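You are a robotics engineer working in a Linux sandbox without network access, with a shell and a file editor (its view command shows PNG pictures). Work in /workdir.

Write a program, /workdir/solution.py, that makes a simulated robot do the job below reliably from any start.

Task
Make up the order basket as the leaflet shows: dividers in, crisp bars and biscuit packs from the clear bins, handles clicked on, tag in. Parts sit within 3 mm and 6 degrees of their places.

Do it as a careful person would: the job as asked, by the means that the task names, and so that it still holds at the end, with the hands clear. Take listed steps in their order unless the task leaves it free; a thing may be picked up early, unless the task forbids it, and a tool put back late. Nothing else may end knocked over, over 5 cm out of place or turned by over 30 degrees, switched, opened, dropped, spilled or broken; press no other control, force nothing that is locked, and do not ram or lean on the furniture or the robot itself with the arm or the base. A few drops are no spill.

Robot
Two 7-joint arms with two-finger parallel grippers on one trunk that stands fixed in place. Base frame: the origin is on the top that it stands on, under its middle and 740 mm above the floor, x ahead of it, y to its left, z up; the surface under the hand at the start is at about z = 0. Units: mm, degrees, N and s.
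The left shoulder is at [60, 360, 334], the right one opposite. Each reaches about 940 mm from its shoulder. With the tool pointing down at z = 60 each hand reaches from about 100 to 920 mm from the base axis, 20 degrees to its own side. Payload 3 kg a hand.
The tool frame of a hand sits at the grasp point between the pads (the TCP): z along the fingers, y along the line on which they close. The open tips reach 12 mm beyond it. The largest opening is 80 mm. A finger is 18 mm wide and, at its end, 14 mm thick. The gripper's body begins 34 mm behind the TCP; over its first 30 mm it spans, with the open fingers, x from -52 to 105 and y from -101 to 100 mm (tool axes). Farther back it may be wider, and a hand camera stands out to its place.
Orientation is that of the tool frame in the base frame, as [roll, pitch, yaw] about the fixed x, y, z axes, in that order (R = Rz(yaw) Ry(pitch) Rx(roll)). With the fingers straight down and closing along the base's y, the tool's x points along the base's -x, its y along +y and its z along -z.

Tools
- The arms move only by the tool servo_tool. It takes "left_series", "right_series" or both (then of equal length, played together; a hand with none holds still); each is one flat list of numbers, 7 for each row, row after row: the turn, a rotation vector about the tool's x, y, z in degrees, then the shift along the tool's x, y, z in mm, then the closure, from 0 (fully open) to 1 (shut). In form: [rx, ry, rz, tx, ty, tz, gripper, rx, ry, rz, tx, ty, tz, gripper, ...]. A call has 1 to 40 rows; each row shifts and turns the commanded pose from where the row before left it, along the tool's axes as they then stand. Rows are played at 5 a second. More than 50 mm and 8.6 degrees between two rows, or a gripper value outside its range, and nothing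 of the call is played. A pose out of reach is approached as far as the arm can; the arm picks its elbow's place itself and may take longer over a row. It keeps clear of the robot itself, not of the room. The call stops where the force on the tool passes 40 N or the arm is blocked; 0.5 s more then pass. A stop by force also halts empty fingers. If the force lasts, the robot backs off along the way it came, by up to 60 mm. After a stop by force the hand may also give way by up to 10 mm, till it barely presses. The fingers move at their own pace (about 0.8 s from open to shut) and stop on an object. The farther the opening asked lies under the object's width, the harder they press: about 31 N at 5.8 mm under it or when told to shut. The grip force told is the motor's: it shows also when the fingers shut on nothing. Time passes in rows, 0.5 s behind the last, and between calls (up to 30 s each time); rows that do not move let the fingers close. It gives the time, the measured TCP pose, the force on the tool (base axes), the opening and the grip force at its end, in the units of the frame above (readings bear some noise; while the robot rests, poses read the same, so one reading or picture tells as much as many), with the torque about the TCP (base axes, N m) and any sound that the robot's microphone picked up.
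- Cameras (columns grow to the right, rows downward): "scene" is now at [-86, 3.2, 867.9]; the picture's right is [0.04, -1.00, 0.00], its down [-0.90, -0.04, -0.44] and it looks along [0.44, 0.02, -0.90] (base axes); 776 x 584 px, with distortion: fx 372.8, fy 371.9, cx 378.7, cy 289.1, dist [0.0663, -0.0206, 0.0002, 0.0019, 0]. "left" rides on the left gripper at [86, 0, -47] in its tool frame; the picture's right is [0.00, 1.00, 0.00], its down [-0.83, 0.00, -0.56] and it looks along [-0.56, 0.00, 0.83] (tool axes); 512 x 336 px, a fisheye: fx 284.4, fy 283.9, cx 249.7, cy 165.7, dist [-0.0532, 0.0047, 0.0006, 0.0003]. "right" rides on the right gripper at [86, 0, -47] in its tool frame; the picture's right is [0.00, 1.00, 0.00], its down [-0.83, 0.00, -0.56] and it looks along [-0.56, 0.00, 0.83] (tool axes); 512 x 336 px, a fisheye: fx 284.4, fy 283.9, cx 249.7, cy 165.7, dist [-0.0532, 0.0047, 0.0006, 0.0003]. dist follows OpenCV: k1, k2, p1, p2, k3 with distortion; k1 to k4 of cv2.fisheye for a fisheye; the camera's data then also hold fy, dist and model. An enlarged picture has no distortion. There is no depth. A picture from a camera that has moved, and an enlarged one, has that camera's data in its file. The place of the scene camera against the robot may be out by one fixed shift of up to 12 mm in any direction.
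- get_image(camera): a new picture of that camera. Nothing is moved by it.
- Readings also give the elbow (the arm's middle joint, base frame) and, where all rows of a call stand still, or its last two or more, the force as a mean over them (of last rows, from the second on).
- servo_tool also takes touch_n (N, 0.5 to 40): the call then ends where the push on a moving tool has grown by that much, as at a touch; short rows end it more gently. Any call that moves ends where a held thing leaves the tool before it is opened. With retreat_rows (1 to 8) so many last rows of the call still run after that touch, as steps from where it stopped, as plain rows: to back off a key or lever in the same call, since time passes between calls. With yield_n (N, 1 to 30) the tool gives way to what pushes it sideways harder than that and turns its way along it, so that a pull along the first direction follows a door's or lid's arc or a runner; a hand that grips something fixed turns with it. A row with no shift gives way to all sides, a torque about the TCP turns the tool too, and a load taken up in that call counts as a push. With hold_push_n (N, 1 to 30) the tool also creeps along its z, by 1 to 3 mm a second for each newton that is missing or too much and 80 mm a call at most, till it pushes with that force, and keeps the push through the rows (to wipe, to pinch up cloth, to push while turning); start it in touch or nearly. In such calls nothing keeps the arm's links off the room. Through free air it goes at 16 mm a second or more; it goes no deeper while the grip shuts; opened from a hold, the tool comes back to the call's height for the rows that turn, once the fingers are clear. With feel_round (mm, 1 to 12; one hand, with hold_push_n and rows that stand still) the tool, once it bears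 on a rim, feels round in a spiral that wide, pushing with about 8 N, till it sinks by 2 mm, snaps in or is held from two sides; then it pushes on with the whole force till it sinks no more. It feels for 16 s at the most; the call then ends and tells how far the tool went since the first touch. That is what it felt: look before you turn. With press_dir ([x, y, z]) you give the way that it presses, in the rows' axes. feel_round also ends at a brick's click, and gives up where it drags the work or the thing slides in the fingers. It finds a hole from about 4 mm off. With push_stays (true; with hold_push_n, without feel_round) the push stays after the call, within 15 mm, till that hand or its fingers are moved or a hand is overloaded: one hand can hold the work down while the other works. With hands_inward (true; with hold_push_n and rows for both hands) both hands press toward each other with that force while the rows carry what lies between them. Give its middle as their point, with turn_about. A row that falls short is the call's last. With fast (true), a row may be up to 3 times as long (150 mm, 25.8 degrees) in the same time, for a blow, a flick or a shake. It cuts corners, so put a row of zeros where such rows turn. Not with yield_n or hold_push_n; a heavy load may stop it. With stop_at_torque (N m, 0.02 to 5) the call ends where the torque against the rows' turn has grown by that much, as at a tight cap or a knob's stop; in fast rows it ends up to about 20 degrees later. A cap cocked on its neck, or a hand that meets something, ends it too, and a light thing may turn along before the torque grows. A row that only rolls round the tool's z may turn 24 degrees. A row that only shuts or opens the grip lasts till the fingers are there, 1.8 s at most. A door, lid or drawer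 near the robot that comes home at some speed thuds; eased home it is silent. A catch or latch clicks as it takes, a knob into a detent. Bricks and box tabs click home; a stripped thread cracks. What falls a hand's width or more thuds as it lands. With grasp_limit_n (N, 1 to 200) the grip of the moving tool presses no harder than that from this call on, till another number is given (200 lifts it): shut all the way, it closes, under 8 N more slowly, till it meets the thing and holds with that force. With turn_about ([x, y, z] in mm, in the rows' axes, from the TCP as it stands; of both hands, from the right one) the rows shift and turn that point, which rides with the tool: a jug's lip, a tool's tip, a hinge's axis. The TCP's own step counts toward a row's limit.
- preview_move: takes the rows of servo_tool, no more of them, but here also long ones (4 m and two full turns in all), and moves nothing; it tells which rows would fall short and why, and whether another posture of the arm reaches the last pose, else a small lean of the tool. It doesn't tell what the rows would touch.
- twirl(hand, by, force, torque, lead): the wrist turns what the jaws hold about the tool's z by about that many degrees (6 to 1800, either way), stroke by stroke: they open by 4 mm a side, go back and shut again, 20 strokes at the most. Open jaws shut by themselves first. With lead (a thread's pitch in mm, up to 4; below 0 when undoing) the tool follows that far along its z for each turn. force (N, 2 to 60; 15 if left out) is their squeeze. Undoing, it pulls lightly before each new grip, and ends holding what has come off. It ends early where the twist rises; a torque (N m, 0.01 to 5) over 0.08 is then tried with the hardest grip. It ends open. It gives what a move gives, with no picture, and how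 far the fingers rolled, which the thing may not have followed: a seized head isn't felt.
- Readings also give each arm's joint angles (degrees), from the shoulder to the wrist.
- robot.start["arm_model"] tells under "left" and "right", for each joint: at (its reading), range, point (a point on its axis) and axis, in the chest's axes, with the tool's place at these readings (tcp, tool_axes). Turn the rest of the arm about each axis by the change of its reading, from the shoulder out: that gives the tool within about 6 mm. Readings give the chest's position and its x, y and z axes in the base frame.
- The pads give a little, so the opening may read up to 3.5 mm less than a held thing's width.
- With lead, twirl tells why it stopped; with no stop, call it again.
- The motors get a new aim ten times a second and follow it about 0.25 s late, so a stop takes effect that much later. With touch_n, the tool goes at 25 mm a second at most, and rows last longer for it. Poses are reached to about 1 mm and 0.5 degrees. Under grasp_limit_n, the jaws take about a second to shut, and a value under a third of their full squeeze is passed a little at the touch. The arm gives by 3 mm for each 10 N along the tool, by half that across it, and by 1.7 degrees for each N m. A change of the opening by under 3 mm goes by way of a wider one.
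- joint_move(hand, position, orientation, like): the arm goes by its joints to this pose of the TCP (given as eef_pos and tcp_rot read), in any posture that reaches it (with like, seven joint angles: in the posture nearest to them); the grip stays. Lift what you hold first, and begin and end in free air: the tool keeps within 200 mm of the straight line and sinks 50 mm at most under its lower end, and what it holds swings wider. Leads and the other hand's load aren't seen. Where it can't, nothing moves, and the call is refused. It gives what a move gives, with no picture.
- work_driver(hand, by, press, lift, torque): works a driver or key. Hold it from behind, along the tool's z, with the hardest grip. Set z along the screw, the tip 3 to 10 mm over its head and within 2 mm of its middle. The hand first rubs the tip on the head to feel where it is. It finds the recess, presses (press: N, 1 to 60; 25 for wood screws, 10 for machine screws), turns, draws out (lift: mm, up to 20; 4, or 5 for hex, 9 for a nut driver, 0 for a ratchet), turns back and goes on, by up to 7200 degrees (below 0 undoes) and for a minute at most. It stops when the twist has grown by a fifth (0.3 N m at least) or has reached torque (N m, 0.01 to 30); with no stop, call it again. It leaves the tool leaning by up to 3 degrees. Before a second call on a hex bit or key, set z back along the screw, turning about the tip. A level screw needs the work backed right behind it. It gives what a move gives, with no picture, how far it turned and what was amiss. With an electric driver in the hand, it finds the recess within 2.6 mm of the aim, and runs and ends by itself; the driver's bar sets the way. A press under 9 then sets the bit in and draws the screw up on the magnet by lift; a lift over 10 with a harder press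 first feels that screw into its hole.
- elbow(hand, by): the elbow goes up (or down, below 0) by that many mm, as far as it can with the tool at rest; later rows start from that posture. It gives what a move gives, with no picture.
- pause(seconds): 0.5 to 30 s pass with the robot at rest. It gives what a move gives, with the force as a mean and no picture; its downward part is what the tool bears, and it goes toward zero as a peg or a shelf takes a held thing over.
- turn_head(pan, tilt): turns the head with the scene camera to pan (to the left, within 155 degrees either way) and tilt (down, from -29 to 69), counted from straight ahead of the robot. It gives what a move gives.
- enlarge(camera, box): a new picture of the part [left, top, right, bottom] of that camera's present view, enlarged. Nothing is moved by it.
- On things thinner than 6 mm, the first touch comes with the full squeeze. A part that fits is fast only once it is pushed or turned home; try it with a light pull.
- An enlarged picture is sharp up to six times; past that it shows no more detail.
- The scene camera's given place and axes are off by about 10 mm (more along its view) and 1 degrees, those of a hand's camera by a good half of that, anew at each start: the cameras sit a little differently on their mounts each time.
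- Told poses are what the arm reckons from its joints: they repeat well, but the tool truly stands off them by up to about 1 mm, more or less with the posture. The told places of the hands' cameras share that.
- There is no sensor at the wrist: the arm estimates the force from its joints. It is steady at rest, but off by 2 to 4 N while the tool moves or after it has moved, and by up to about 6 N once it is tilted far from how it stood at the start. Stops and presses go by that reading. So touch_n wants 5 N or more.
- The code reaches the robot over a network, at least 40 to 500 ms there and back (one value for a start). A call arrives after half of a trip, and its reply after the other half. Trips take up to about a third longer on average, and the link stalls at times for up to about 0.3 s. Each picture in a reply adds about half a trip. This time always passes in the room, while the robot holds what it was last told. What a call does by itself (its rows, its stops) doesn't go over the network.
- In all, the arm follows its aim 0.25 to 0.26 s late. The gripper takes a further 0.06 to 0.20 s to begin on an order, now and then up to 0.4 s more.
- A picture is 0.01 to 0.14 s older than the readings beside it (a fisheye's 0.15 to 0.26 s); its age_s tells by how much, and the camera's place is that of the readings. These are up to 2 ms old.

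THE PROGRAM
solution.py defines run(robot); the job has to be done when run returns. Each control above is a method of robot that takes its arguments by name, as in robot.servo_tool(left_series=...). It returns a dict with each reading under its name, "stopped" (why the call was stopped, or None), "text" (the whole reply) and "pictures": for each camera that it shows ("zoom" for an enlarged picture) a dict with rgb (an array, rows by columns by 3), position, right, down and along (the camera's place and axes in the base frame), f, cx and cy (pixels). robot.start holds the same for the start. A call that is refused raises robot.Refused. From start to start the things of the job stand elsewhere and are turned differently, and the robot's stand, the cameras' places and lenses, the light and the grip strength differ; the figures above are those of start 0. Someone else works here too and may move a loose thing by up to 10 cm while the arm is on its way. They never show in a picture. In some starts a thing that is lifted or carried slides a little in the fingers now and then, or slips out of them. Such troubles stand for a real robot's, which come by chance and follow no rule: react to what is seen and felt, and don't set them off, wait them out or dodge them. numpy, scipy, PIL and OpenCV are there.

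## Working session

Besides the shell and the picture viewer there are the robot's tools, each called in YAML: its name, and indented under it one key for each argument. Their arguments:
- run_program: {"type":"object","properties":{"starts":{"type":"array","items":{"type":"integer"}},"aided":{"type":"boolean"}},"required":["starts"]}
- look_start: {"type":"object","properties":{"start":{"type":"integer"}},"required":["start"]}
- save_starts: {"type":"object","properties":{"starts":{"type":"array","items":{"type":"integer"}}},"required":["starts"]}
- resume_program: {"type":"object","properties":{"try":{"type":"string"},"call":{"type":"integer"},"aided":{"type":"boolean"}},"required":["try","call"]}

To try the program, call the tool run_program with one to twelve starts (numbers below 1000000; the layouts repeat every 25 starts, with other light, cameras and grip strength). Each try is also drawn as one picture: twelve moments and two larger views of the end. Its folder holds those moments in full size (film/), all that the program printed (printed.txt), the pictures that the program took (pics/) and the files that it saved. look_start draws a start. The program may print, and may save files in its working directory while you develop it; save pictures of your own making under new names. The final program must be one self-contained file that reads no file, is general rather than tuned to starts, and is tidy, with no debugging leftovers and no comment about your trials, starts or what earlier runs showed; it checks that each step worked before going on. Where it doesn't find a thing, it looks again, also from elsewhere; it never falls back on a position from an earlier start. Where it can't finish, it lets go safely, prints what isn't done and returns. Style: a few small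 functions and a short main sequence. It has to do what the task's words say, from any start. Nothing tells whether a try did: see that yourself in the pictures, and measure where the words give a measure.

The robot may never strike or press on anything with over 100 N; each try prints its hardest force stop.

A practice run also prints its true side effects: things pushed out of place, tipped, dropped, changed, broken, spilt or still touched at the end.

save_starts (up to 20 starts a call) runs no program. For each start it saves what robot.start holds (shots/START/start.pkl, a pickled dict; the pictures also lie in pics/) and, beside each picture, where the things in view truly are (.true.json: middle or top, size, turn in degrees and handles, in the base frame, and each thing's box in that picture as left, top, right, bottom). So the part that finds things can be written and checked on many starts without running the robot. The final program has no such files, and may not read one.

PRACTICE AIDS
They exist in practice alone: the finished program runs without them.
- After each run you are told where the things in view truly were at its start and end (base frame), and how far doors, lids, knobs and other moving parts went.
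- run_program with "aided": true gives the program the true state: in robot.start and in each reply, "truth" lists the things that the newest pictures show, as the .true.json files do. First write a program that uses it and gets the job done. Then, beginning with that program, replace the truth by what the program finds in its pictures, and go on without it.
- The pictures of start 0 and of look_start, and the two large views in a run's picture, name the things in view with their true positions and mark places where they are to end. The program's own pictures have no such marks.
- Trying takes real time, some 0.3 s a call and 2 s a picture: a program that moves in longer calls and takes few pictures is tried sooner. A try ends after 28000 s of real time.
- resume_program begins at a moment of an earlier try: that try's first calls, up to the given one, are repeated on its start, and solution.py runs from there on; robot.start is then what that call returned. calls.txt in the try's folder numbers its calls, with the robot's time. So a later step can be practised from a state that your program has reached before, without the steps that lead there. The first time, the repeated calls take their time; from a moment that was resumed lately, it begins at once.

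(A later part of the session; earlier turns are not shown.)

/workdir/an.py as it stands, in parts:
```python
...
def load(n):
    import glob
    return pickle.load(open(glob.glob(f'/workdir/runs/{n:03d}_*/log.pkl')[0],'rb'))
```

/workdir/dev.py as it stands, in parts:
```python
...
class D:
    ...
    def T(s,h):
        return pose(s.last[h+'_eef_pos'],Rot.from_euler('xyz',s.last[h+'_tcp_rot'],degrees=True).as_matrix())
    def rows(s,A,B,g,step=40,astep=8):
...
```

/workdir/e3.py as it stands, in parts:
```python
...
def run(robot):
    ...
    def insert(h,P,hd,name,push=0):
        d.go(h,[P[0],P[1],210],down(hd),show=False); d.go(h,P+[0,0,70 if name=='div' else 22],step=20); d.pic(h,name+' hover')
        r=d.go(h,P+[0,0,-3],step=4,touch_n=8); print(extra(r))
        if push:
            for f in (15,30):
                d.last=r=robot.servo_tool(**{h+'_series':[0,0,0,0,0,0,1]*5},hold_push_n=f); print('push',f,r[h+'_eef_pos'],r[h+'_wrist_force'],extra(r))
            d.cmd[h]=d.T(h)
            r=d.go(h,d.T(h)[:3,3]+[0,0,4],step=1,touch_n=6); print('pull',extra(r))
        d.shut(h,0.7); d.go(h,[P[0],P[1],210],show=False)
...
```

View /workdir/v/a.png

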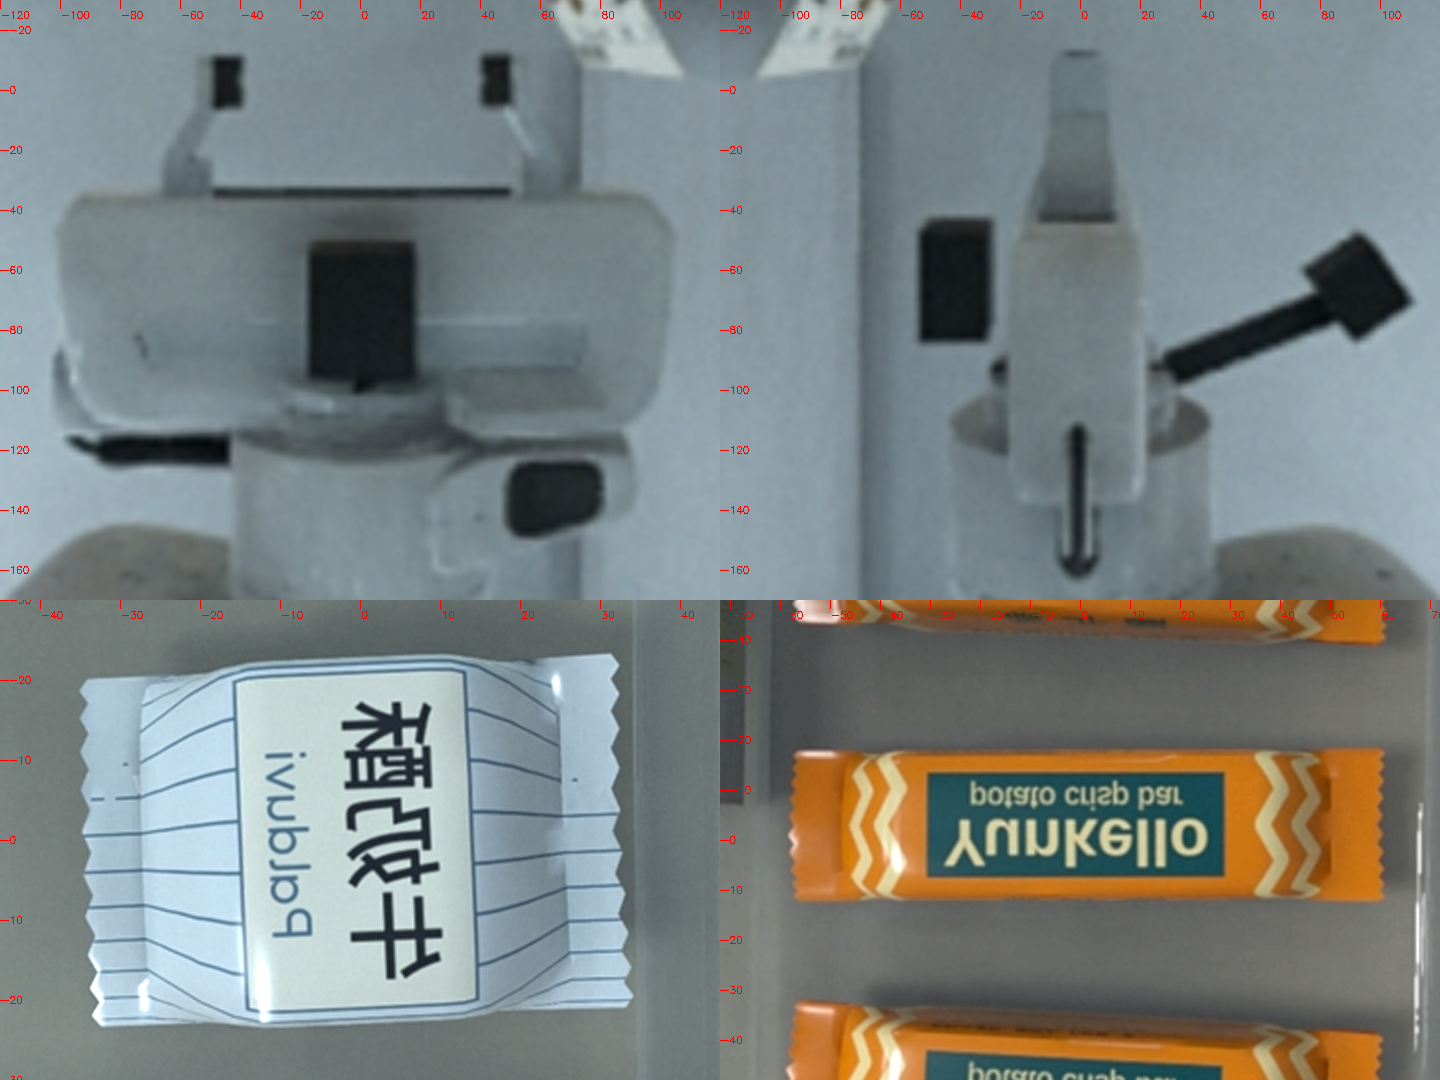

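```bash
mkdir -p /workdir/src; cd /workdir/src; cat > 0_head.py <<'E'
"""Makes up the pick-up order basket: dividers, crisp bars, biscuit packs, handles, tag.

Lengths are in mm and angles in degrees; poses are 4 x 4 matrices. A thing's own frame lies under
its middle, with x along its length and z up.
"""
from dataclasses import dataclass
from itertools import product

import cv2
import numpy as np
from numpy.linalg import inv, norm
from scipy.ndimage import map_coordinates, maximum_filter
from scipy.optimize import least_squares
from scipy.spatial import ConvexHull
from scipy.spatial.transform import Rotation


class Trouble(Exception):
    """A step did not work out."""


# ---------------------------------------------------------------------------------- geometry

def frame(x=0.0, y=0.0, z=0.0, yaw=0.0, pitch=0.0, roll=0.0):
    pose = np.eye(4)
    pose[:3, :3] = Rotation.from_euler("xyz", [roll, pitch, yaw], degrees=True).as_matrix()
    pose[:3, 3] = x, y, z
    return pose


def carry(pose, points):
    """The points of a frame, as seen from outside it. Both may be stacks."""
    return points @ np.swapaxes(pose[..., :3, :3], -1, -2) + pose[..., None, :3, 3]


def raised(pose, by):
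    return frame(z=by) @ pose


def heading(pose):
    return np.degrees(np.arctan2(pose[1, 0], pose[0, 0]))


def gap(a, b):
    return norm(a[:3, 3] - b[:3, 3])


def turn_between(a, b):
    return Rotation.from_matrix(a[:3, :3].T @ b[:3, :3]).as_rotvec(degrees=True)


def block(pose, half, rounding=0.0):
    """An obstacle: a box about the pose's origin, grown by the rounding."""
    return inv(pose), np.array(half, float), rounding


def clearance(centres, radii, blocks):
    """The least distance between balls (..., n, 3) and blocks; below 0 they overlap."""
    least = np.full(centres.shape[:-2], 1e3)
    for into, half, rounding in blocks:
        out = np.abs(carry(into, centres)) - half
        distance = norm(np.maximum(out, 0), axis=-1) + np.minimum(out.max(-1), 0)
        least = np.minimum(least, (distance - radii).min(-1) - rounding)
    return least
E
cat > 1_things.py <<'E'


# ------------------------------------------------------------------------ the things of the job

@dataclass
class Kind:
    count: int
    solids: list                # boxes in its own frame: (middle, half size)
    width: float = 0.0          # between the pads
    grip_z: float = 0.0         # height of the grasp point
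    offsets: tuple = (0,)       # grasp points along its length, the best first
    stands: bool = False        # it stands in a holder and is put into a slot


def slab(length, width, bottom, top, x=0.0, y=0.0):
    return (x, y, (bottom + top) / 2), (length / 2, width / 2, (top - bottom) / 2)


FLOOR, RIM, SOCKET_TOP, HOLDER_FLOOR = 4.0, 66.0, 78.0, 8.0
SOCKETS = list(product((-56, 56), (-81, 81)))
PACK = [slab(56, 47, 0, 30), slab(73, 47, 14, 16)]
KINDS = {
    "basket": Kind(1, [slab(372, 16, 0, RIM, y=y) for y in (-80, 80)]
                   + [slab(15, 176, 0, RIM, x=x) for x in (-178.5, 178.5)]
                   + [slab(15.2, 15.2, RIM, SOCKET_TOP, x, y) for x, y in SOCKETS]
                   + [slab(73, 11.2, RIM, SOCKET_TOP, y=81)]),
    "divider": Kind(2, [slab(142, 4, 0, 56), slab(40, 4, 56, 76)], 4, 62, (0, 8, -8), True),
    "bar": Kind(4, [slab(104, 30, 0, 28), slab(125, 32, 13, 15)], 30, 26, (0, 15, -15, 30, -30)),
    "milk": Kind(2, PACK, 47, 27),
    "peach": Kind(2, PACK, 47, 27),
    "handle": Kind(2, [slab(172, 10, 80, 90)] + [slab(10, 10, 0, 80, x) for x in (-81, 81)],
                   10, 87, (16, 25), True),
    "tag": Kind(1, [slab(66, 4, 0, 52)], 4, 47, (6, 0, 12), True),
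}

# The leaflet's steps: each part's place in the basket, whose y points to the tag's pocket.
ORDER = ([("divider", frame(x, 0, FLOOR, 90)) for x in (-79, 79)]
         + [("bar", frame(x, 0, FLOOR, 90)) for x in (-56.25, 56.25, -18.75, 18.75)]
         + [("milk", frame(-126, y, FLOOR)) for y in (34, -34)]
         + [("peach", frame(126, y, FLOOR)) for y in (34, -34)]
         + [("handle", frame(x, 0, RIM, 90)) for x in (-56, 56)]
         + [("tag", frame(0, 81, RIM))])

LEAFLET_LEAN = 27.0


@dataclass(eq=False)
class Thing:
    kind: str
    pose: np.ndarray

    def blocks(self):
        if self.kind == "leaflet":
            return [block(self.pose @ frame(roll=-LEAFLET_LEAN) @ frame(0, 30, 148.5), (210, 30, 148.5))]
        if self.kind == "post":
            return [block(self.pose @ frame(z=105), (15, 15, 105))]
        return [block(self.pose @ frame(*middle), half) for middle, half in KINDS[self.kind].solids]
E
cat > 3_arm.py <<'E'


# --------------------------------------------------------------------------------------- arms

DOWN = frame(roll=180)
FULL_OPENING = 80.0
CAMERA = frame(86, 0, -47, pitch=-34) @ frame(yaw=90)      # in the tool's frame; z along the view
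MAST = [block(frame(z=55), (0, 0, 55), 58), block(frame(-55, 0, 480, pitch=-7), (0, 0, 420), 40)]
TABLE = block(frame(z=-500), (3000, 3000, 500))


def balls(radius, xs, ys, zs):
    return [(*centre, radius) for centre in product(xs, ys, zs)]


PALM = np.array(balls(10, (-8, 8), np.linspace(-91, 91, 24), (-44,))
                + balls(21, (0,), np.linspace(-81, 81, 10), (-64, -92))
                + balls(32, (0,), (-50, 0, 50), (-92,)) + balls(20, (0,), (-80, 72), (-130,))
                + balls(6, (-46, -36), (-11, 0, 11), (-49, -63, -77))
                + balls(19, (91,), (0,), (-65,)) + balls(10, (45,), (0,), (-84,))
                + balls(10, (62,), (0,), (-77,)) + balls(48, (0,), (0,), (-135, -165)))


def hand_balls(opening):
    """The hand as balls (x, y, z, radius) in the tool's frame."""
    fingers = [(x, side * (opening / 2 + out), z, radius) for side in (-1, 1) for x in (-5, 5)
               for out, z, radius in ((4, 8, 4), (10.5, 8, 4), (11, 0, 6), (14, -9, 6),
                                      (17, -18, 7), (19, -28, 7))]
    return np.vstack([PALM, fingers])


def load_balls(kind, in_hand):
    """A held part as balls in the tool's frame."""
    found = []
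    for middle, half in KINDS[kind].solids:
        radius = min(half)
        axes = [np.linspace(radius - h, h - radius, int(h / 8) + 2) for h in half]
        found += [(*np.add(middle, p), radius) for p in set(product(*axes))]
    found = np.array(found)
    return np.c_[carry(in_hand, found[:, :3]), found[:, 3]]


def hand_clearance(poses, shape, blocks):
    return clearance(carry(np.asarray(poses), shape[:, :3]), shape[:, 3], blocks)


class Linkage:
    """An arm's kinematics, and the search for postures and for ways between them."""

    LINK_RADII = np.array([70, 75, 85, 70, 65, 65, 72, 60, 58])

    def __init__(self, start, side):
        model = start["arm_model"][side]
        self.zero = np.array(model["at"])
        self.low, self.high = np.array(model["range"]).T
        self.points = np.array(model["point"]) + start["chest position"]
        self.axes = np.array(model["axis"]) / norm(model["axis"], axis=1)[:, None]
        self.tool = told_pose(start, side)
        self.shoulder = self.points[0]
        self.easy = np.array([0, 0, 0, 120, 0, 50, -20.0])
        spread = np.random.default_rng(0).uniform(-1, 1, (40, 7))
        self.seeds = self.easy + spread * [110, 40, 110, 45, 160, 60, 150]

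    def column(self):
        x, y, z = self.shoulder
        return [block(frame(x, y, z / 2), (0, 0, z / 2), 68), block(frame(x, y, z), (0, 0, 0), 112),
                block(frame(x - 45, y, 10), (85, 60, 10), 35)]

    def chain(self, q):
        """For postures (n, 7): a point on each joint's axis, the axes and the tool's pose."""
        moved = np.tile(np.eye(4), (len(q), 1, 1))
        points, axes = [], []
        for point, axis, angles in zip(self.points, self.axes, np.radians(q - self.zero).T):
            points.append(moved[:, :3, :3] @ point + moved[:, :3, 3])
            axes.append(moved[:, :3, :3] @ axis)
            step = np.tile(np.eye(4), (len(q), 1, 1))
            step[:, :3, :3] = Rotation.from_rotvec(np.outer(angles, axis)).as_matrix()
            step[:, :3, 3] = point - step[:, :3, :3] @ point
            moved = moved @ step
        return np.stack(points, 1), np.stack(axes, 1), moved @ self.tool

    def links(self, q):
        """Balls along the arm from the shoulder to the wrist, and the tool's pose."""
        points, _, tool = self.chain(q)
        shoulder, elbow, wrist = points[:, 1], points[:, 3], points[:, 4]
        flange = tool[:, :3, 3] - 207 * tool[:, :3, 2]
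        along = [shoulder + t * (points[:, 2] - shoulder) for t in (0.45, 0.8)]
        along += [elbow + t * (wrist - elbow) for t in (0, 0.28, 0.55, 0.8, 1)]
        return np.stack(along + [flange, flange - 45 * tool[:, :3, 2]], 1), tool

    def room_left(self, q, shape, blocks):
        """How far the arm with this hand keeps from the blocks and from its own column."""
        centres, tool = self.links(q)
        return np.minimum.reduce([
            clearance(centres, self.LINK_RADII, blocks),
            clearance(centres[:, 5:], self.LINK_RADII[5:], self.column()) + 15,
            hand_clearance(tool, shape, blocks + self.column())])

    def solve(self, q, pose, steps, ease):
        """Postures near q that reach the pose, eased away from the joints' limits, and their miss."""
        for step in range(steps):
            points, axes, tool = self.chain(q)
            miss = np.c_[(pose[:3, 3] - tool[:, :3, 3]) / 250,
                         Rotation.from_matrix(pose[:3, :3] @ tool[:, :3, :3].swapaxes(1, 2)).as_rotvec()]
            jac = np.concatenate([np.cross(axes, tool[:, None, :3, 3] - points) / 250, axes], 2)
            weight = np.clip(np.minimum(q - self.low, self.high - q) / 10, 0.1, 1)[:, :, None]
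            back = weight * jac @ inv(jac.swapaxes(1, 2) @ (weight * jac) + 3e-4 * np.eye(6))
            wish = (np.exp((self.low - q) / 10) - np.exp((q - self.high) / 10)
                    + (self.easy - q) * [6, 0, 6, 0, 6, 0, 1] / 1e4) * ease * (step < steps - 4)
            miss_left = miss - np.einsum("nji,nj->ni", jac, wish)
            change = np.degrees(wish + np.einsum("nji,ni->nj", back, miss_left))
            change /= np.maximum(1, np.abs(change).max(1) / 25)[:, None]
            q = np.clip(q + change, self.low, self.high)
        return q, norm(miss, axis=1) * 250

    def posture(self, poses, blocks, now):
        """The best posture at the last of a row of poses that the arm can follow, with its cost."""
        flanges = np.array([pose[:3, 3] - 207 * pose[:3, 2] for pose in poses])
        if norm(flanges - self.shoulder, axis=1).max() > 795:
            return None
        q, cost = np.vstack([now, self.seeds]), 0.0
        for index, pose in enumerate(poses):
            before = q
            q, miss = self.solve(q, pose, 10 if index else 45, 0.15 if index else 0.5)
            margin = np.minimum(q - self.low, self.high - q).min(1)
            cost = np.maximum(cost, np.maximum(0, 12 - margin) / 4 + np.maximum(0, 50 - q[:, 3]) / 15)
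            good = (miss < 1.5) & (margin > 2.5) & (q[:, 5] < 125) & (q[:, 3] > 32)
            good &= (np.abs(q - before).max(1) < 40) | (index == 0)
            if good.any():
                good &= self.room_left(q, PALM[-2:], blocks) > 8
            q, cost = q[good], cost[good]
            if not len(q):
                return None
        cost += np.abs(q - self.easy) @ [1, 0, 2, 0, 4, 0, 1] / 400
        best = np.argmin(cost + np.abs(q - now).max(1) / 200)
        return q[best], cost[best]

    def route(self, start, goal, shape, blocks):
        """Postures that lead from start to goal in clear straight moves of the joints."""
        def room(*stops):
            line = [np.linspace(a, b, 4 + int(np.abs(b - a).max() / 5)) for a, b in zip(stops, stops[1:])]
            return self.room_left(np.vstack(line), shape, blocks).min()

        def lifted(q, by):
            return self.solve(q[None], raised(self.chain(q[None])[2][0], by), 15, 0.2)[0][0]

        need = min(30, self.room_left(np.array([start, goal]), shape, blocks).min() - 4)
        ways = [[]] + [[lifted((start + goal) / 2, by)] for by in (80, 160, 260)]
        ways += [[lifted(start, by), lifted(goal, by)] for by in (80, 180)]
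        rng = np.random.default_rng(0)
        for spread in np.linspace(5, 40, 120):
            shift = rng.normal(0, spread, 7) - [0, spread / 2, 0, spread, 0, 0, 0]
            ways.append([np.clip(start + t * (goal - start) + shift, self.low + 6, self.high - 6)
                         for t in (0.2, 0.8)])
        for way in ways:
            if room(start, *way, goal) > need:
                return way + [goal]
        raise Trouble("no clear way for the arm")


def told_pose(reading, side):
    roll, pitch, yaw = reading[side + "_tcp_rot"]
    return frame(*reading[side + "_eef_pos"], yaw, pitch, roll)
E
cd ..; cat > truthlib.py <<'E'
NAMES={'small order basket':('basket',0),'basket divider':('divider',0),'pick-up tag':('tag',0),'crisp bar':('bar',90),'milk biscuit pack':('milk',90),'peach biscuit pack':('peach',90),'clip-on handle':('handle',90),'leaflet':('leaflet',0),'grooved post':('post',0)}
def true_thing(t):
    if t['name'] not in NAMES: return None
    k,off=NAMES[t['name']]
    P=frame(t['centre'][0],t['centre'][1],t['foot_top_z'][0],t['yaw']+off)
    if k=='leaflet': P=P@frame(0,-96,0)
    return Thing(k,P)
E
cat > plan_test.py <<'E'
import json,pickle,sys,time
for f in ('src/0_head.py','src/1_things.py','src/3_arm.py','truthlib.py'): exec(open(f).read())
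def world(s):
    th={}
    for ss in (s,s+25):
      for c in ['scene','left','right']:
        try: d=json.load(open(f'shots/{ss}/pics/000_{c}.true.json'))
        except: continue
        for t in d['things']: th[(t['name'],tuple(t['centre']))]=t
    return [x for x in map(true_thing,th.values()) if x]
if __name__=='__main__':
  for s in map(int,sys.argv[1:]):
    st=pickle.load(open(f'shots/{s}/start.pkl','rb')); W=world(s)
    L={h:Linkage(st,h) for h in('left','right')}
    print('==',s)
    for t in W:
        if t.kind not in('bar','milk','peach'): continue
        k=KINDS[t.kind]; room=[b for o in W if o is not t and o.kind!='divider' for b in o.blocks()]+MAST+[TABLE]
        out=[]; t0=time.time()
        for h in L:
            oth=L['left' if h=='right' else 'right'].column(); best=None
            C=sorted(product((0,180),(0,15,30,-15),(0,10,-10),(0,15,-15,30,-30),k.offsets),key=lambda c:abs(c[1])/15+abs(c[2])/5+abs(c[3])/7+abs(c[4])/20)
            for flip,pi,ro,dy,ox in C:
                c=abs(pi)/15+abs(ro)/5+abs(dy)/7+abs(ox)/20
                if best and c>best[0]: break
                T=t.pose@frame(yaw=flip)@frame(ox,0,k.grip_z,dy,0,ro)@DOWN@frame(pitch=pi)
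                op=min(80,k.width+12+abs(dy)*.7)
                if hand_clearance([raised(T,z) for z in(0,25,50,90)],hand_balls(op),room+oth+L[h].column()).min()<4: continue
                r=L[h].posture([raised(T,z) for z in(0,50,100,150)],room+oth,L[h].zero)
                if r and (not best or c+r[1]<best[0]): best=(c+r[1],(flip,pi,ro,dy,ox),r[0].round())
            if best: out.append('%s %.1f %s %s'%(h[0],*best[:2],best[2].astype(int).tolist()))
        if not out or min(float(o.split()[1]) for o in out)>1.5: print(t.kind,t.pose[:2,3],round(heading(t.pose)),out,'%.1fs'%(time.time()-t0))
E
export OMP_NUM_THREADS=1; (timeout 550 python3 plan_test.py 0 1 2 3 4 5 6 7 8 9 10 11 12 > /tmp/p1.txt 2>&1 & timeout 550 python3 plan_test.py 13 14 15 16 17 18 19 20 21 22 23 24 > /tmp/p2.txt 2>&1; wait); cat /tmp/p1.txt /tmp/p2.txt
```

```text
== 0
bar [334. 496.] 3 ['l 2.4 (180, 0, 0, 0, -15) [36, -58, -72, 164, -64, 64, 22]'] 3.5s
bar [335. 439.] 0 [] 4.4s
bar [132. 185.] -109 ['l 5.2 (180, 30, 0, 0, 0) [142, -76, -72, 168, -58, 107, 23]', 'r 1.8 (0, 0, 0, 0, 30) [76, 9, 7, 133, -2, 38, 13]'] 6.2s
milk [93.  8.] -94 [] 0.9s
== 1
bar [284. 500.] -165 ['l 2.2 (0, 30, 0, 0, 0) [-32, -16, 4, 159, -6, 66, -9]'] 6.0s
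bar [297. 402.] -2 ['l 4.3 (180, 30, 10, 0, 0) [-6, -19, -6, 162, 0, 68, -16]', 'r 5.8 (0, -15, 0, -30, 0) [60, 58, 19, 54, -1, 66, -78]'] 5.9s
== 2
bar [113.  66.] -53 ['l 5.1 (180, 15, 0, 15, -30) [76, -16, -2, 160, 11, 48, 28]', 'r 4.0 (0, 0, 0, 15, 30) [67, -8, 14, 154, 3, 33, -64]'] 1.9s
bar [317.  72.] -2 ['l 2.5 (180, 0, 10, 0, 0) [41, -14, 7, 162, 20, 26, 29]', 'r 2.4 (180, 0, 10, 0, 0) [59, 9, 2, 130, -6, 50, 67]'] 0.6s
milk [ 355. -468.] -2 ['r 3.1 (180, 15, -10, 0, 0) [-16, -16, -7, 158, 3, 55, -23]'] 0.9s
bar [113.  65.] -53 ['l 3.9 (180, 30, 0, 0, -30) [77, -6, -4, 149, 10, 66, 13]', 'r 4.0 (0, 0, 0, 15, 30) [67, -8, 14, 154, 3, 33, -65]'] 2.0s
peach [  95. -542.] 92 ['r 4.8 (0, 30, 0, 0, 0) [-23, -71, -74, 168, -46, 93, 51]'] 3.7s
== 3
bar [315. -67.] -2 ['l 1.8 (180, 0, 0, 0, -30) [58, 8, -2, 134, 0, 38, 54]', 'r 1.8 (180, 0, 0, 0, -30) [44, -8, 2, 154, 0, 34, 47]'] 0.5s
bar [ 312. -123.] -6 [] 4.8s
peach [  94. -516.] -89 ['r 7.5 (180, 30, 10, 0, 0) [-18, -78, -74, 170, -50, 103, 65]'] 4.0s
== 4
bar [331. 425.] -4 ['l 2.1 (180, 30, 0, 0, 0) [-9, -14, -1, 157, -7, 66, -9]', 'r 3.8 (180, -15, -10, 0, 0) [81, 59, -14, 55, -1, 55, 80]'] 3.3s
bar [143. -19.] 71 ['l 3.2 (0, 0, 0, -15, 15) [74, -13, 3, 160, 1, 33, -48]', 'r 3.3 (180, 0, 0, -15, -15) [74, -15, 2, 162, 1, 33, 19]'] 1.7s
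peach [ 227. -469.] 157 ['r 4.1 (0, 30, 0, 0, 0) [32, -64, -72, 165, -47, 93, 37]'] 2.6s
== 5
bar [308. 169.] -4 [] 5.5s
milk [ 346. -388.] 89 ['l 2.1 (180, 15, 0, 0, 0) [42, 57, 40, 70, -34, 51, -188]', 'r 3.1 (180, 0, 0, 0, 0) [49, -62, -69, 169, -64, 66, -51]'] 2.3s
peach [ 173. -144.] -74 ['l 2.5 (180, 0, -10, 0, 0) [77, 9, 3, 133, -16, 41, 18]', 'r 6.1 (180, 0, -10, 0, 0) [86, -11, -10, 157, 159, -30, -11]'] 1.0s
peach [ 285. -563.] 95 ['r 2.1 (180, -15, 0, 0, 0) [20, -59, -76, 161, -50, 68, -103]'] 1.4s
bar [310. 225.] 0 ['l 2.9 (180, 15, 0, 0, -30) [22, -18, 1, 162, 8, 51, 17]', 'r 1.9 (180, 0, 0, 0, -30) [64, 27, 0, 104, 0, 49, 65]'] 0.8s
bar [308. 168.] -4 [] 5.3s
== 6
bar [241. 532.] 2 ['l 2.9 (180, 30, 0, 0, 0) [27, -44, -65, 161, -47, 84, 6]'] 6.2s
bar [289. 385.] -94 ['l 6.1 (180, 0, -10, 0, 0) [-50, -21, 29, 163, -150, -30, 39]', 'r 2.4 (0, 0, 0, 15, 0) [71, 54, 3, 58, -3, 68, -27]'] 13.8s
milk [333.  44.] -95 [] 0.9s
milk [ 319. -179.] 86 ['l 3.4 (0, 15, -10, 0, 0) [65, 24, 3, 108, -19, 59, -13]', 'r 4.6 (180, 30, 0, 15, 0) [0, -22, 49, 160, -11, 52, -49]'] 1.2s
peach [ 114. -207.] -152 ['l 3.4 (180, -15, 10, 0, 0) [37, 24, 45, 119, 0, 47, -71]'] 1.8s
== 7
bar [345. 406.] 0 ['l 3.3 (180, 0, 0, 0, -30) [-69, -58, 72, 164, 64, 64, -53]'] 2.8s
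bar [342. 350.] -3 [] 4.6s
bar [340. 293.] -1 [] 4.6s
bar [338. 236.] -4 [] 4.5s
milk [ 139. -190.] -92 ['l 3.6 (180, -15, -10, 0, 0) [72, 10, 9, 136, -26, 18, 11]', 'r 7.2 (0, 30, 10, 0, 0) [20, -77, 78, 170, 46, 89, -52]'] 2.4s
bar [344. 407.] 0 ['l 2.6 (180, 15, 0, 0, -30) [-7, -17, -1, 160, -3, 52, -6]'] 3.1s
milk [ 140. -190.] -92 ['l 4.5 (180, 0, -10, -15, 0) [80, 13, 3, 128, -17, 36, -11]', 'r 9.9 (0, 30, 10, 15, 0) [143, -78, -71, 170, -62, 112, 34]'] 3.0s
== 8
bar [315.  65.] -2 ['l 2.4 (180, 0, 10, 0, 0) [55, -13, -7, 162, 13, 25, 35]', 'r 2.4 (180, 0, 10, 0, 0) [58, 8, 2, 131, -6, 50, 67]'] 0.5s
milk [ 263. -478.] -10 ['r 4.7 (180, 30, -10, 0, 0) [-18, -20, -13, 163, -5, 69, -17]'] 1.7s
peach [ 245. -560.] -14 ['r 2.3 (180, 30, 0, 0, 0) [-37, -16, -3, 159, -15, 65, -16]'] 1.4s
== 9
bar [312.  72.] -7 [] 4.3s
milk [ 553. -595.] -101 ['r 6.7 (0, 30, 0, -30, 0) [-5, 19, -13, 118, -27, 59, -50]'] 0.9s
milk [ 553. -594.] -101 ['r 6.7 (0, 30, 0, -30, 0) [-5, 19, -13, 118, -27, 59, -50]'] 0.9s
peach [ 109. -549.] 64 ['r 5.4 (0, 30, 0, 0, 0) [-31, -73, -76, 170, -45, 85, 70]'] 4.3s
== 10
bar [331. 500.] -5 ['l 1.7 (180, 15, 0, 0, 0) [-20, -20, -4, 163, -11, 51, -21]'] 2.8s
bar [330. 384.] -163 ['l 3.6 (0, 30, 0, 0, -30) [-3, -10, -5, 152, 4, 67, 6]', 'r 4.4 (0, -15, 10, 0, 15) [72, 55, 6, 56, -24, 70, 65]'] 1.8s
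== 11
bar [207. 144.] 15 ['l 4.9 (180, 15, 0, 0, -30) [-15, -59, 66, 167, 63, 80, 12]', 'r 1.9 (180, 0, 0, 0, -30) [71, 11, 0, 129, 0, 40, 56]'] 2.3s
bar [220.  89.] 12 [] 3.8s
bar [233.  34.] 15 ['l 2.1 (0, 0, 0, 0, -30) [62, -16, 6, 162, 3, 34, -100]', 'r 1.9 (180, 0, 0, 0, 30) [54, -8, 16, 153, 4, 34, 52]'] 0.6s
milk [ 632. -578.] -33 ['r 2.2 (180, 30, 0, 0, 0) [-23, 39, 1, 81, 5, 89, 9]'] 0.6s
peach [ 189. -581.] -148 ['r 4.8 (0, 0, -10, 0, 0) [-2, -67, -70, 168, -59, 79, -47]'] 4.0s
== 12
bar [322. 164.] -174 ['l 3.9 (0, 15, 10, 0, 0) [3, -21, 29, 162, 37, 49, 8]', 'r 2.4 (0, 0, 10, 0, 0) [63, 21, 2, 111, -7, 56, 63]'] 2.3s
== 13
bar [115. -52.] 60 ['l 5.4 (0, 0, 0, -30, 15) [86, -8, -6, 155, -1, 33, -68]', 'r 5.1 (180, 15, 0, -15, -30) [65, -13, 11, 157, 13, 50, 20]'] 2.4s
bar [ 323. -124.] -1 ['l 2.4 (180, 0, 10, 0, 0) [38, 11, 22, 133, 2, 28, 57]', 'r 2.4 (180, 0, 10, 0, 0) [25, -15, 20, 159, -3, 43, 48]'] 0.5s
== 14
bar [ 182. -140.] 83 ['l 6.0 (0, 0, -10, -15, -30) [79, 11, 0, 132, -16, 33, -21]', 'r 11.2 (0, 15, -10, -30, 0) [1, -35, 55, 163, -140, -28, -34]'] 4.9s
milk [ 530. -427.] -89 ['r 2.3 (0, 0, 0, -15, 0) [-9, 2, 1, 142, 0, 36, -84]'] 0.6s
milk [ 348. -479.] -150 ['r 2.0 (0, 0, 0, 0, 0) [37, -59, -71, 165, -64, 65, -8]'] 0.7s
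peach [ 177. -485.] -141 ['r 11.7 (0, 30, -10, -30, 0) [27, -79, -72, 170, -57, 111, 7]'] 6.4s
== 15
bar [ 274. -262.] -8 ['l 2.4 (180, 0, 10, 0, 0) [59, 26, 12, 110, -1, 36, 62]', 'r 4.8 (180, 30, 10, 0, 0) [-40, -42, 66, 161, 37, 81, -2]'] 4.6s
milk [ 292. -807.] 177 ['r 2.4 (0, 0, -10, 0, 0) [-57, 9, -7, 129, 8, 50, -66]'] 0.6s
milk [  -2. -626.] 5 ['r 4.0 (0, 30, 0, 0, 0) [7, 40, -121, 164, 57, 78, 16]'] 2.7s
== 16
peach [   5. -510.] -11 [] 1.6s
== 17
bar [300.  19.] -6 [] 4.3s
bar [294. -38.] -4 [] 4.3s
bar [289. -94.] -7 [] 4.5s
milk [  56. -672.] 172 ['r 2.0 (0, 0, 0, 0, 0) [-31, -58, -72, 165, -64, 64, -38]'] 0.9s
peach [ 133. -515.] -68 ['r 7.3 (180, 30, -10, 0, 0) [-14, -76, -76, 170, -46, 95, 40]'] 2.3s
== 18
milk [ 355. -668.] -2 ['r 2.3 (180, 0, -10, 0, 0) [-38, -3, -11, 145, 9, 45, -53]'] 0.5s
peach [ 584. -672.] 133 ['r 2.3 (0, 30, 0, 0, 0) [-42, 39, 12, 83, 0, 88, 16]'] 0.7s
== 19
bar [ 337. -225.] -5 ['l 2.4 (180, 0, 10, 0, 0) [52, 24, 13, 112, 0, 36, 58]', 'r 3.2 (180, 15, 10, 0, 0) [25, -16, 1, 159, 0, 55, 33]'] 1.3s
milk [ 117. -589.] 144 ['r 3.1 (0, 30, 0, 0, 0) [0, -57, -71, 162, -53, 94, 15]'] 2.0s
milk [ 355. -768.] -2 ['r 2.3 (180, 0, -10, 0, 0) [-57, 9, 1, 130, 8, 49, -59]'] 0.5s
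== 20
bar [530. 192.] 78 ['l 7.0 (0, 15, 0, 30, -30) [24, 11, 2, 128, -14, 53, -36]', 'r 7.1 (180, -15, 0, 30, 30) [25, 36, 25, 98, -1, 42, -63]'] 3.4s
peach [ 530. -292.] 101 ['l 5.4 (0, -15, -10, 15, 0) [61, 49, -8, 74, -3, 42, -7]', 'r 5.6 (180, 15, 10, 15, 0) [7, 0, 0, 149, -34, 20, -76]'] 1.2s
== 21
bar [181. -96.] 13 [] 3.6s
bar [ 195. -151.] 15 [] 3.5s
bar [ 208. -206.] 12 [] 3.3s
milk [ 167. -670.] -64 ['r 3.2 (180, 0, -10, 0, 0) [-11, -58, -77, 162, -58, 58, 29]'] 0.8s
== 22
bar [288. 466.] -4 ['l 4.8 (180, 15, 10, 0, 0) [36, -63, -71, 164, -51, 81, 11]'] 4.9s
bar [285. 409.] -1 ['l 6.4 (180, 30, -10, 0, 15) [59, -59, -70, 163, -50, 95, 42]', 'r 2.4 (0, 0, 10, 0, 0) [71, 52, 4, 65, 0, 54, -106]'] 3.3s
bar [441. 417.] 66 ['l 4.5 (180, 0, 0, -30, 0) [-3, -11, -6, 158, -2, 33, 29]', 'r 5.5 (0, 30, 0, -15, -15) [69, 55, -7, 68, -4, 28, -161]'] 1.8s
== 23
milk [  93. -527.] 68 ['r 7.4 (0, 30, 10, 0, 0) [39, 67, -111, 170, 47, 97, -14]'] 4.1s
milk [ 355. -568.] -2 ['r 2.3 (180, 0, -10, 0, 0) [-36, -14, -2, 158, 11, 42, -45]'] 0.5s
== 24
bar [292. 544.] -7 ['l 2.9 (180, 0, 0, 0, -15) [22, -59, -71, 166, -64, 65, 1]'] 2.7s
bar [283. 488.] -10 ['l 3.7 (180, 15, 0, 0, -30) [46, -68, -73, 161, -63, 89, 17]'] 3.1s
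bar [264. 376.] -11 ['l 5.9 (180, 30, 10, 0, 0) [-7, -26, 2, 168, 1, 69, -20]', 'r 7.1 (0, -15, -10, -15, -30) [63, 58, 19, 53, 1, 78, -79]'] 8.6s
milk [ 105. -187.] -97 ['l 1.9 (0, 15, 0, 0, 0) [42, 13, 41, 137, -14, 19, -183]', 'r 5.0 (0, 30, 0, 0, 0) [20, -70, 73, 169, 46, 93, -50]'] 1.8s
```

```bash
cd /workdir; ls; ls runs; wc -l src/*.py *.py; cat src/0_head.py src/1_things.py
```

```text
an.py
dev.py
e1.py
e2.py
e3.py
e4.py
e5.py
fit0.npy
fit1.py
fit2.pkl
fit2.py
m.py
ov.py
pics
plan_test.py
runs
shots
solution.py
src
start0
t1.py
t2.py
t3.py
truthlib.py
v
002_start1
004_start0
005_start0
006_start0
007_start0
008_start0
009_start0
010_start0
   64 src/0_head.py
   57 src/1_things.py
  163 src/3_arm.py
   27 an.py
   61 dev.py
   19 e1.py
   24 e2.py
   46 e3.py
   15 e4.py
   21 e5.py
   50 fit1.py
   36 fit2.py
   12 m.py
   11 ov.py
   32 plan_test.py
   82 solution.py
    7 t1.py
   25 t2.py
   20 t3.py
    7 truthlib.py
  779 total
"""Makes up the pick-up order basket: dividers, crisp bars, biscuit packs, handles, tag.

Lengths are in mm and angles in degrees; poses are 4 x 4 matrices. A thing's own frame lies under
its middle, with x along its length and z up.
"""
from dataclasses import dataclass
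from itertools import product

import cv2
import numpy as np
from numpy.linalg import inv, norm
from scipy.ndimage import map_coordinates, maximum_filter
from scipy.optimize import least_squares
from scipy.spatial import ConvexHull
from scipy.spatial.transform import Rotation


class Trouble(Exception):
    """A step did not work out."""


# ---------------------------------------------------------------------------------- geometry

def frame(x=0.0, y=0.0, z=0.0, yaw=0.0, pitch=0.0, roll=0.0):
    pose = np.eye(4)
    pose[:3, :3] = Rotation.from_euler("xyz", [roll, pitch, yaw], degrees=True).as_matrix()
    pose[:3, 3] = x, y, z
    return pose


def carry(pose, points):
    """The points of a frame, as seen from outside it. Both may be stacks."""
    return points @ np.swapaxes(pose[..., :3, :3], -1, -2) + pose[..., None, :3, 3]


def raised(pose, by):
    return frame(z=by) @ pose


def heading(pose):
    return np.degrees(np.arctan2(pose[1, 0], pose[0, 0]))


def gap(a, b):
    return norm(a[:3, 3] - b[:3, 3])


def turn_between(a, b):
    return Rotation.from_matrix(a[:3, :3].T @ b[:3, :3]).as_rotvec(degrees=True)


def block(pose, half, rounding=0.0):
    """An obstacle: a box about the pose's origin, grown by the rounding."""
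    return inv(pose), np.array(half, float), rounding


def clearance(centres, radii, blocks):
    """The least distance between balls (..., n, 3) and blocks; below 0 they overlap."""
    least = np.full(centres.shape[:-2], 1e3)
    for into, half, rounding in blocks:
        out = np.abs(carry(into, centres)) - half
        distance = norm(np.maximum(out, 0), axis=-1) + np.minimum(out.max(-1), 0)
        least = np.minimum(least, (distance - radii).min(-1) - rounding)
    return least


# ------------------------------------------------------------------------ the things of the job

@dataclass
class Kind:
    count: int
    solids: list                # boxes in its own frame: (middle, half size)
    width: float = 0.0          # between the pads
    grip_z: float = 0.0         # height of the grasp point
    offsets: tuple = (0,)       # grasp points along its length, the best first
    stands: bool = False        # it stands in a holder and is put into a slot


def slab(length, width, bottom, top, x=0.0, y=0.0):
    return (x, y, (bottom + top) / 2), (length / 2, width / 2, (top - bottom) / 2)


FLOOR, RIM, SOCKET_TOP, HOLDER_FLOOR = 4.0, 66.0, 78.0, 8.0
SOCKETS = list(product((-56, 56), (-81, 81)))
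PACK = [slab(56, 47, 0, 30), slab(73, 47, 14, 16)]
KINDS = {
    "basket": Kind(1, [slab(372, 16, 0, RIM, y=y) for y in (-80, 80)]
                   + [slab(15, 176, 0, RIM, x=x) for x in (-178.5, 178.5)]
                   + [slab(15.2, 15.2, RIM, SOCKET_TOP, x, y) for x, y in SOCKETS]
                   + [slab(73, 11.2, RIM, SOCKET_TOP, y=81)]),
    "divider": Kind(2, [slab(142, 4, 0, 56), slab(40, 4, 56, 76)], 4, 62, (0, 8, -8), True),
    "bar": Kind(4, [slab(104, 30, 0, 28), slab(125, 32, 13, 15)], 30, 26, (0, 15, -15, 30, -30)),
    "milk": Kind(2, PACK, 47, 27),
    "peach": Kind(2, PACK, 47, 27),
    "handle": Kind(2, [slab(172, 10, 80, 90)] + [slab(10, 10, 0, 80, x) for x in (-81, 81)],
                   10, 87, (16, 25), True),
    "tag": Kind(1, [slab(66, 4, 0, 52)], 4, 47, (6, 0, 12), True),
}

# The leaflet's steps: each part's place in the basket, whose y points to the tag's pocket.
ORDER = ([("divider", frame(x, 0, FLOOR, 90)) for x in (-79, 79)]
         + [("bar", frame(x, 0, FLOOR, 90)) for x in (-56.25, 56.25, -18.75, 18.75)]
         + [("milk", frame(-126, y, FLOOR)) for y in (34, -34)]
         + [("peach", frame(126, y, FLOOR)) for y in (34, -34)]
         + [("handle", frame(x, 0, RIM, 90)) for x in (-56, 56)]
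         + [("tag", frame(0, 81, RIM))])

LEAFLET_LEAN = 27.0


@dataclass(eq=False)
class Thing:
    kind: str
    pose: np.ndarray

    def blocks(self):
        if self.kind == "leaflet":
            return [block(self.pose @ frame(roll=-LEAFLET_LEAN) @ frame(0, 30, 148.5), (210, 30, 148.5))]
        if self.kind == "post":
            return [block(self.pose @ frame(z=105), (15, 15, 105))]
        return [block(self.pose @ frame(*middle), half) for middle, half in KINDS[self.kind].solids]
```

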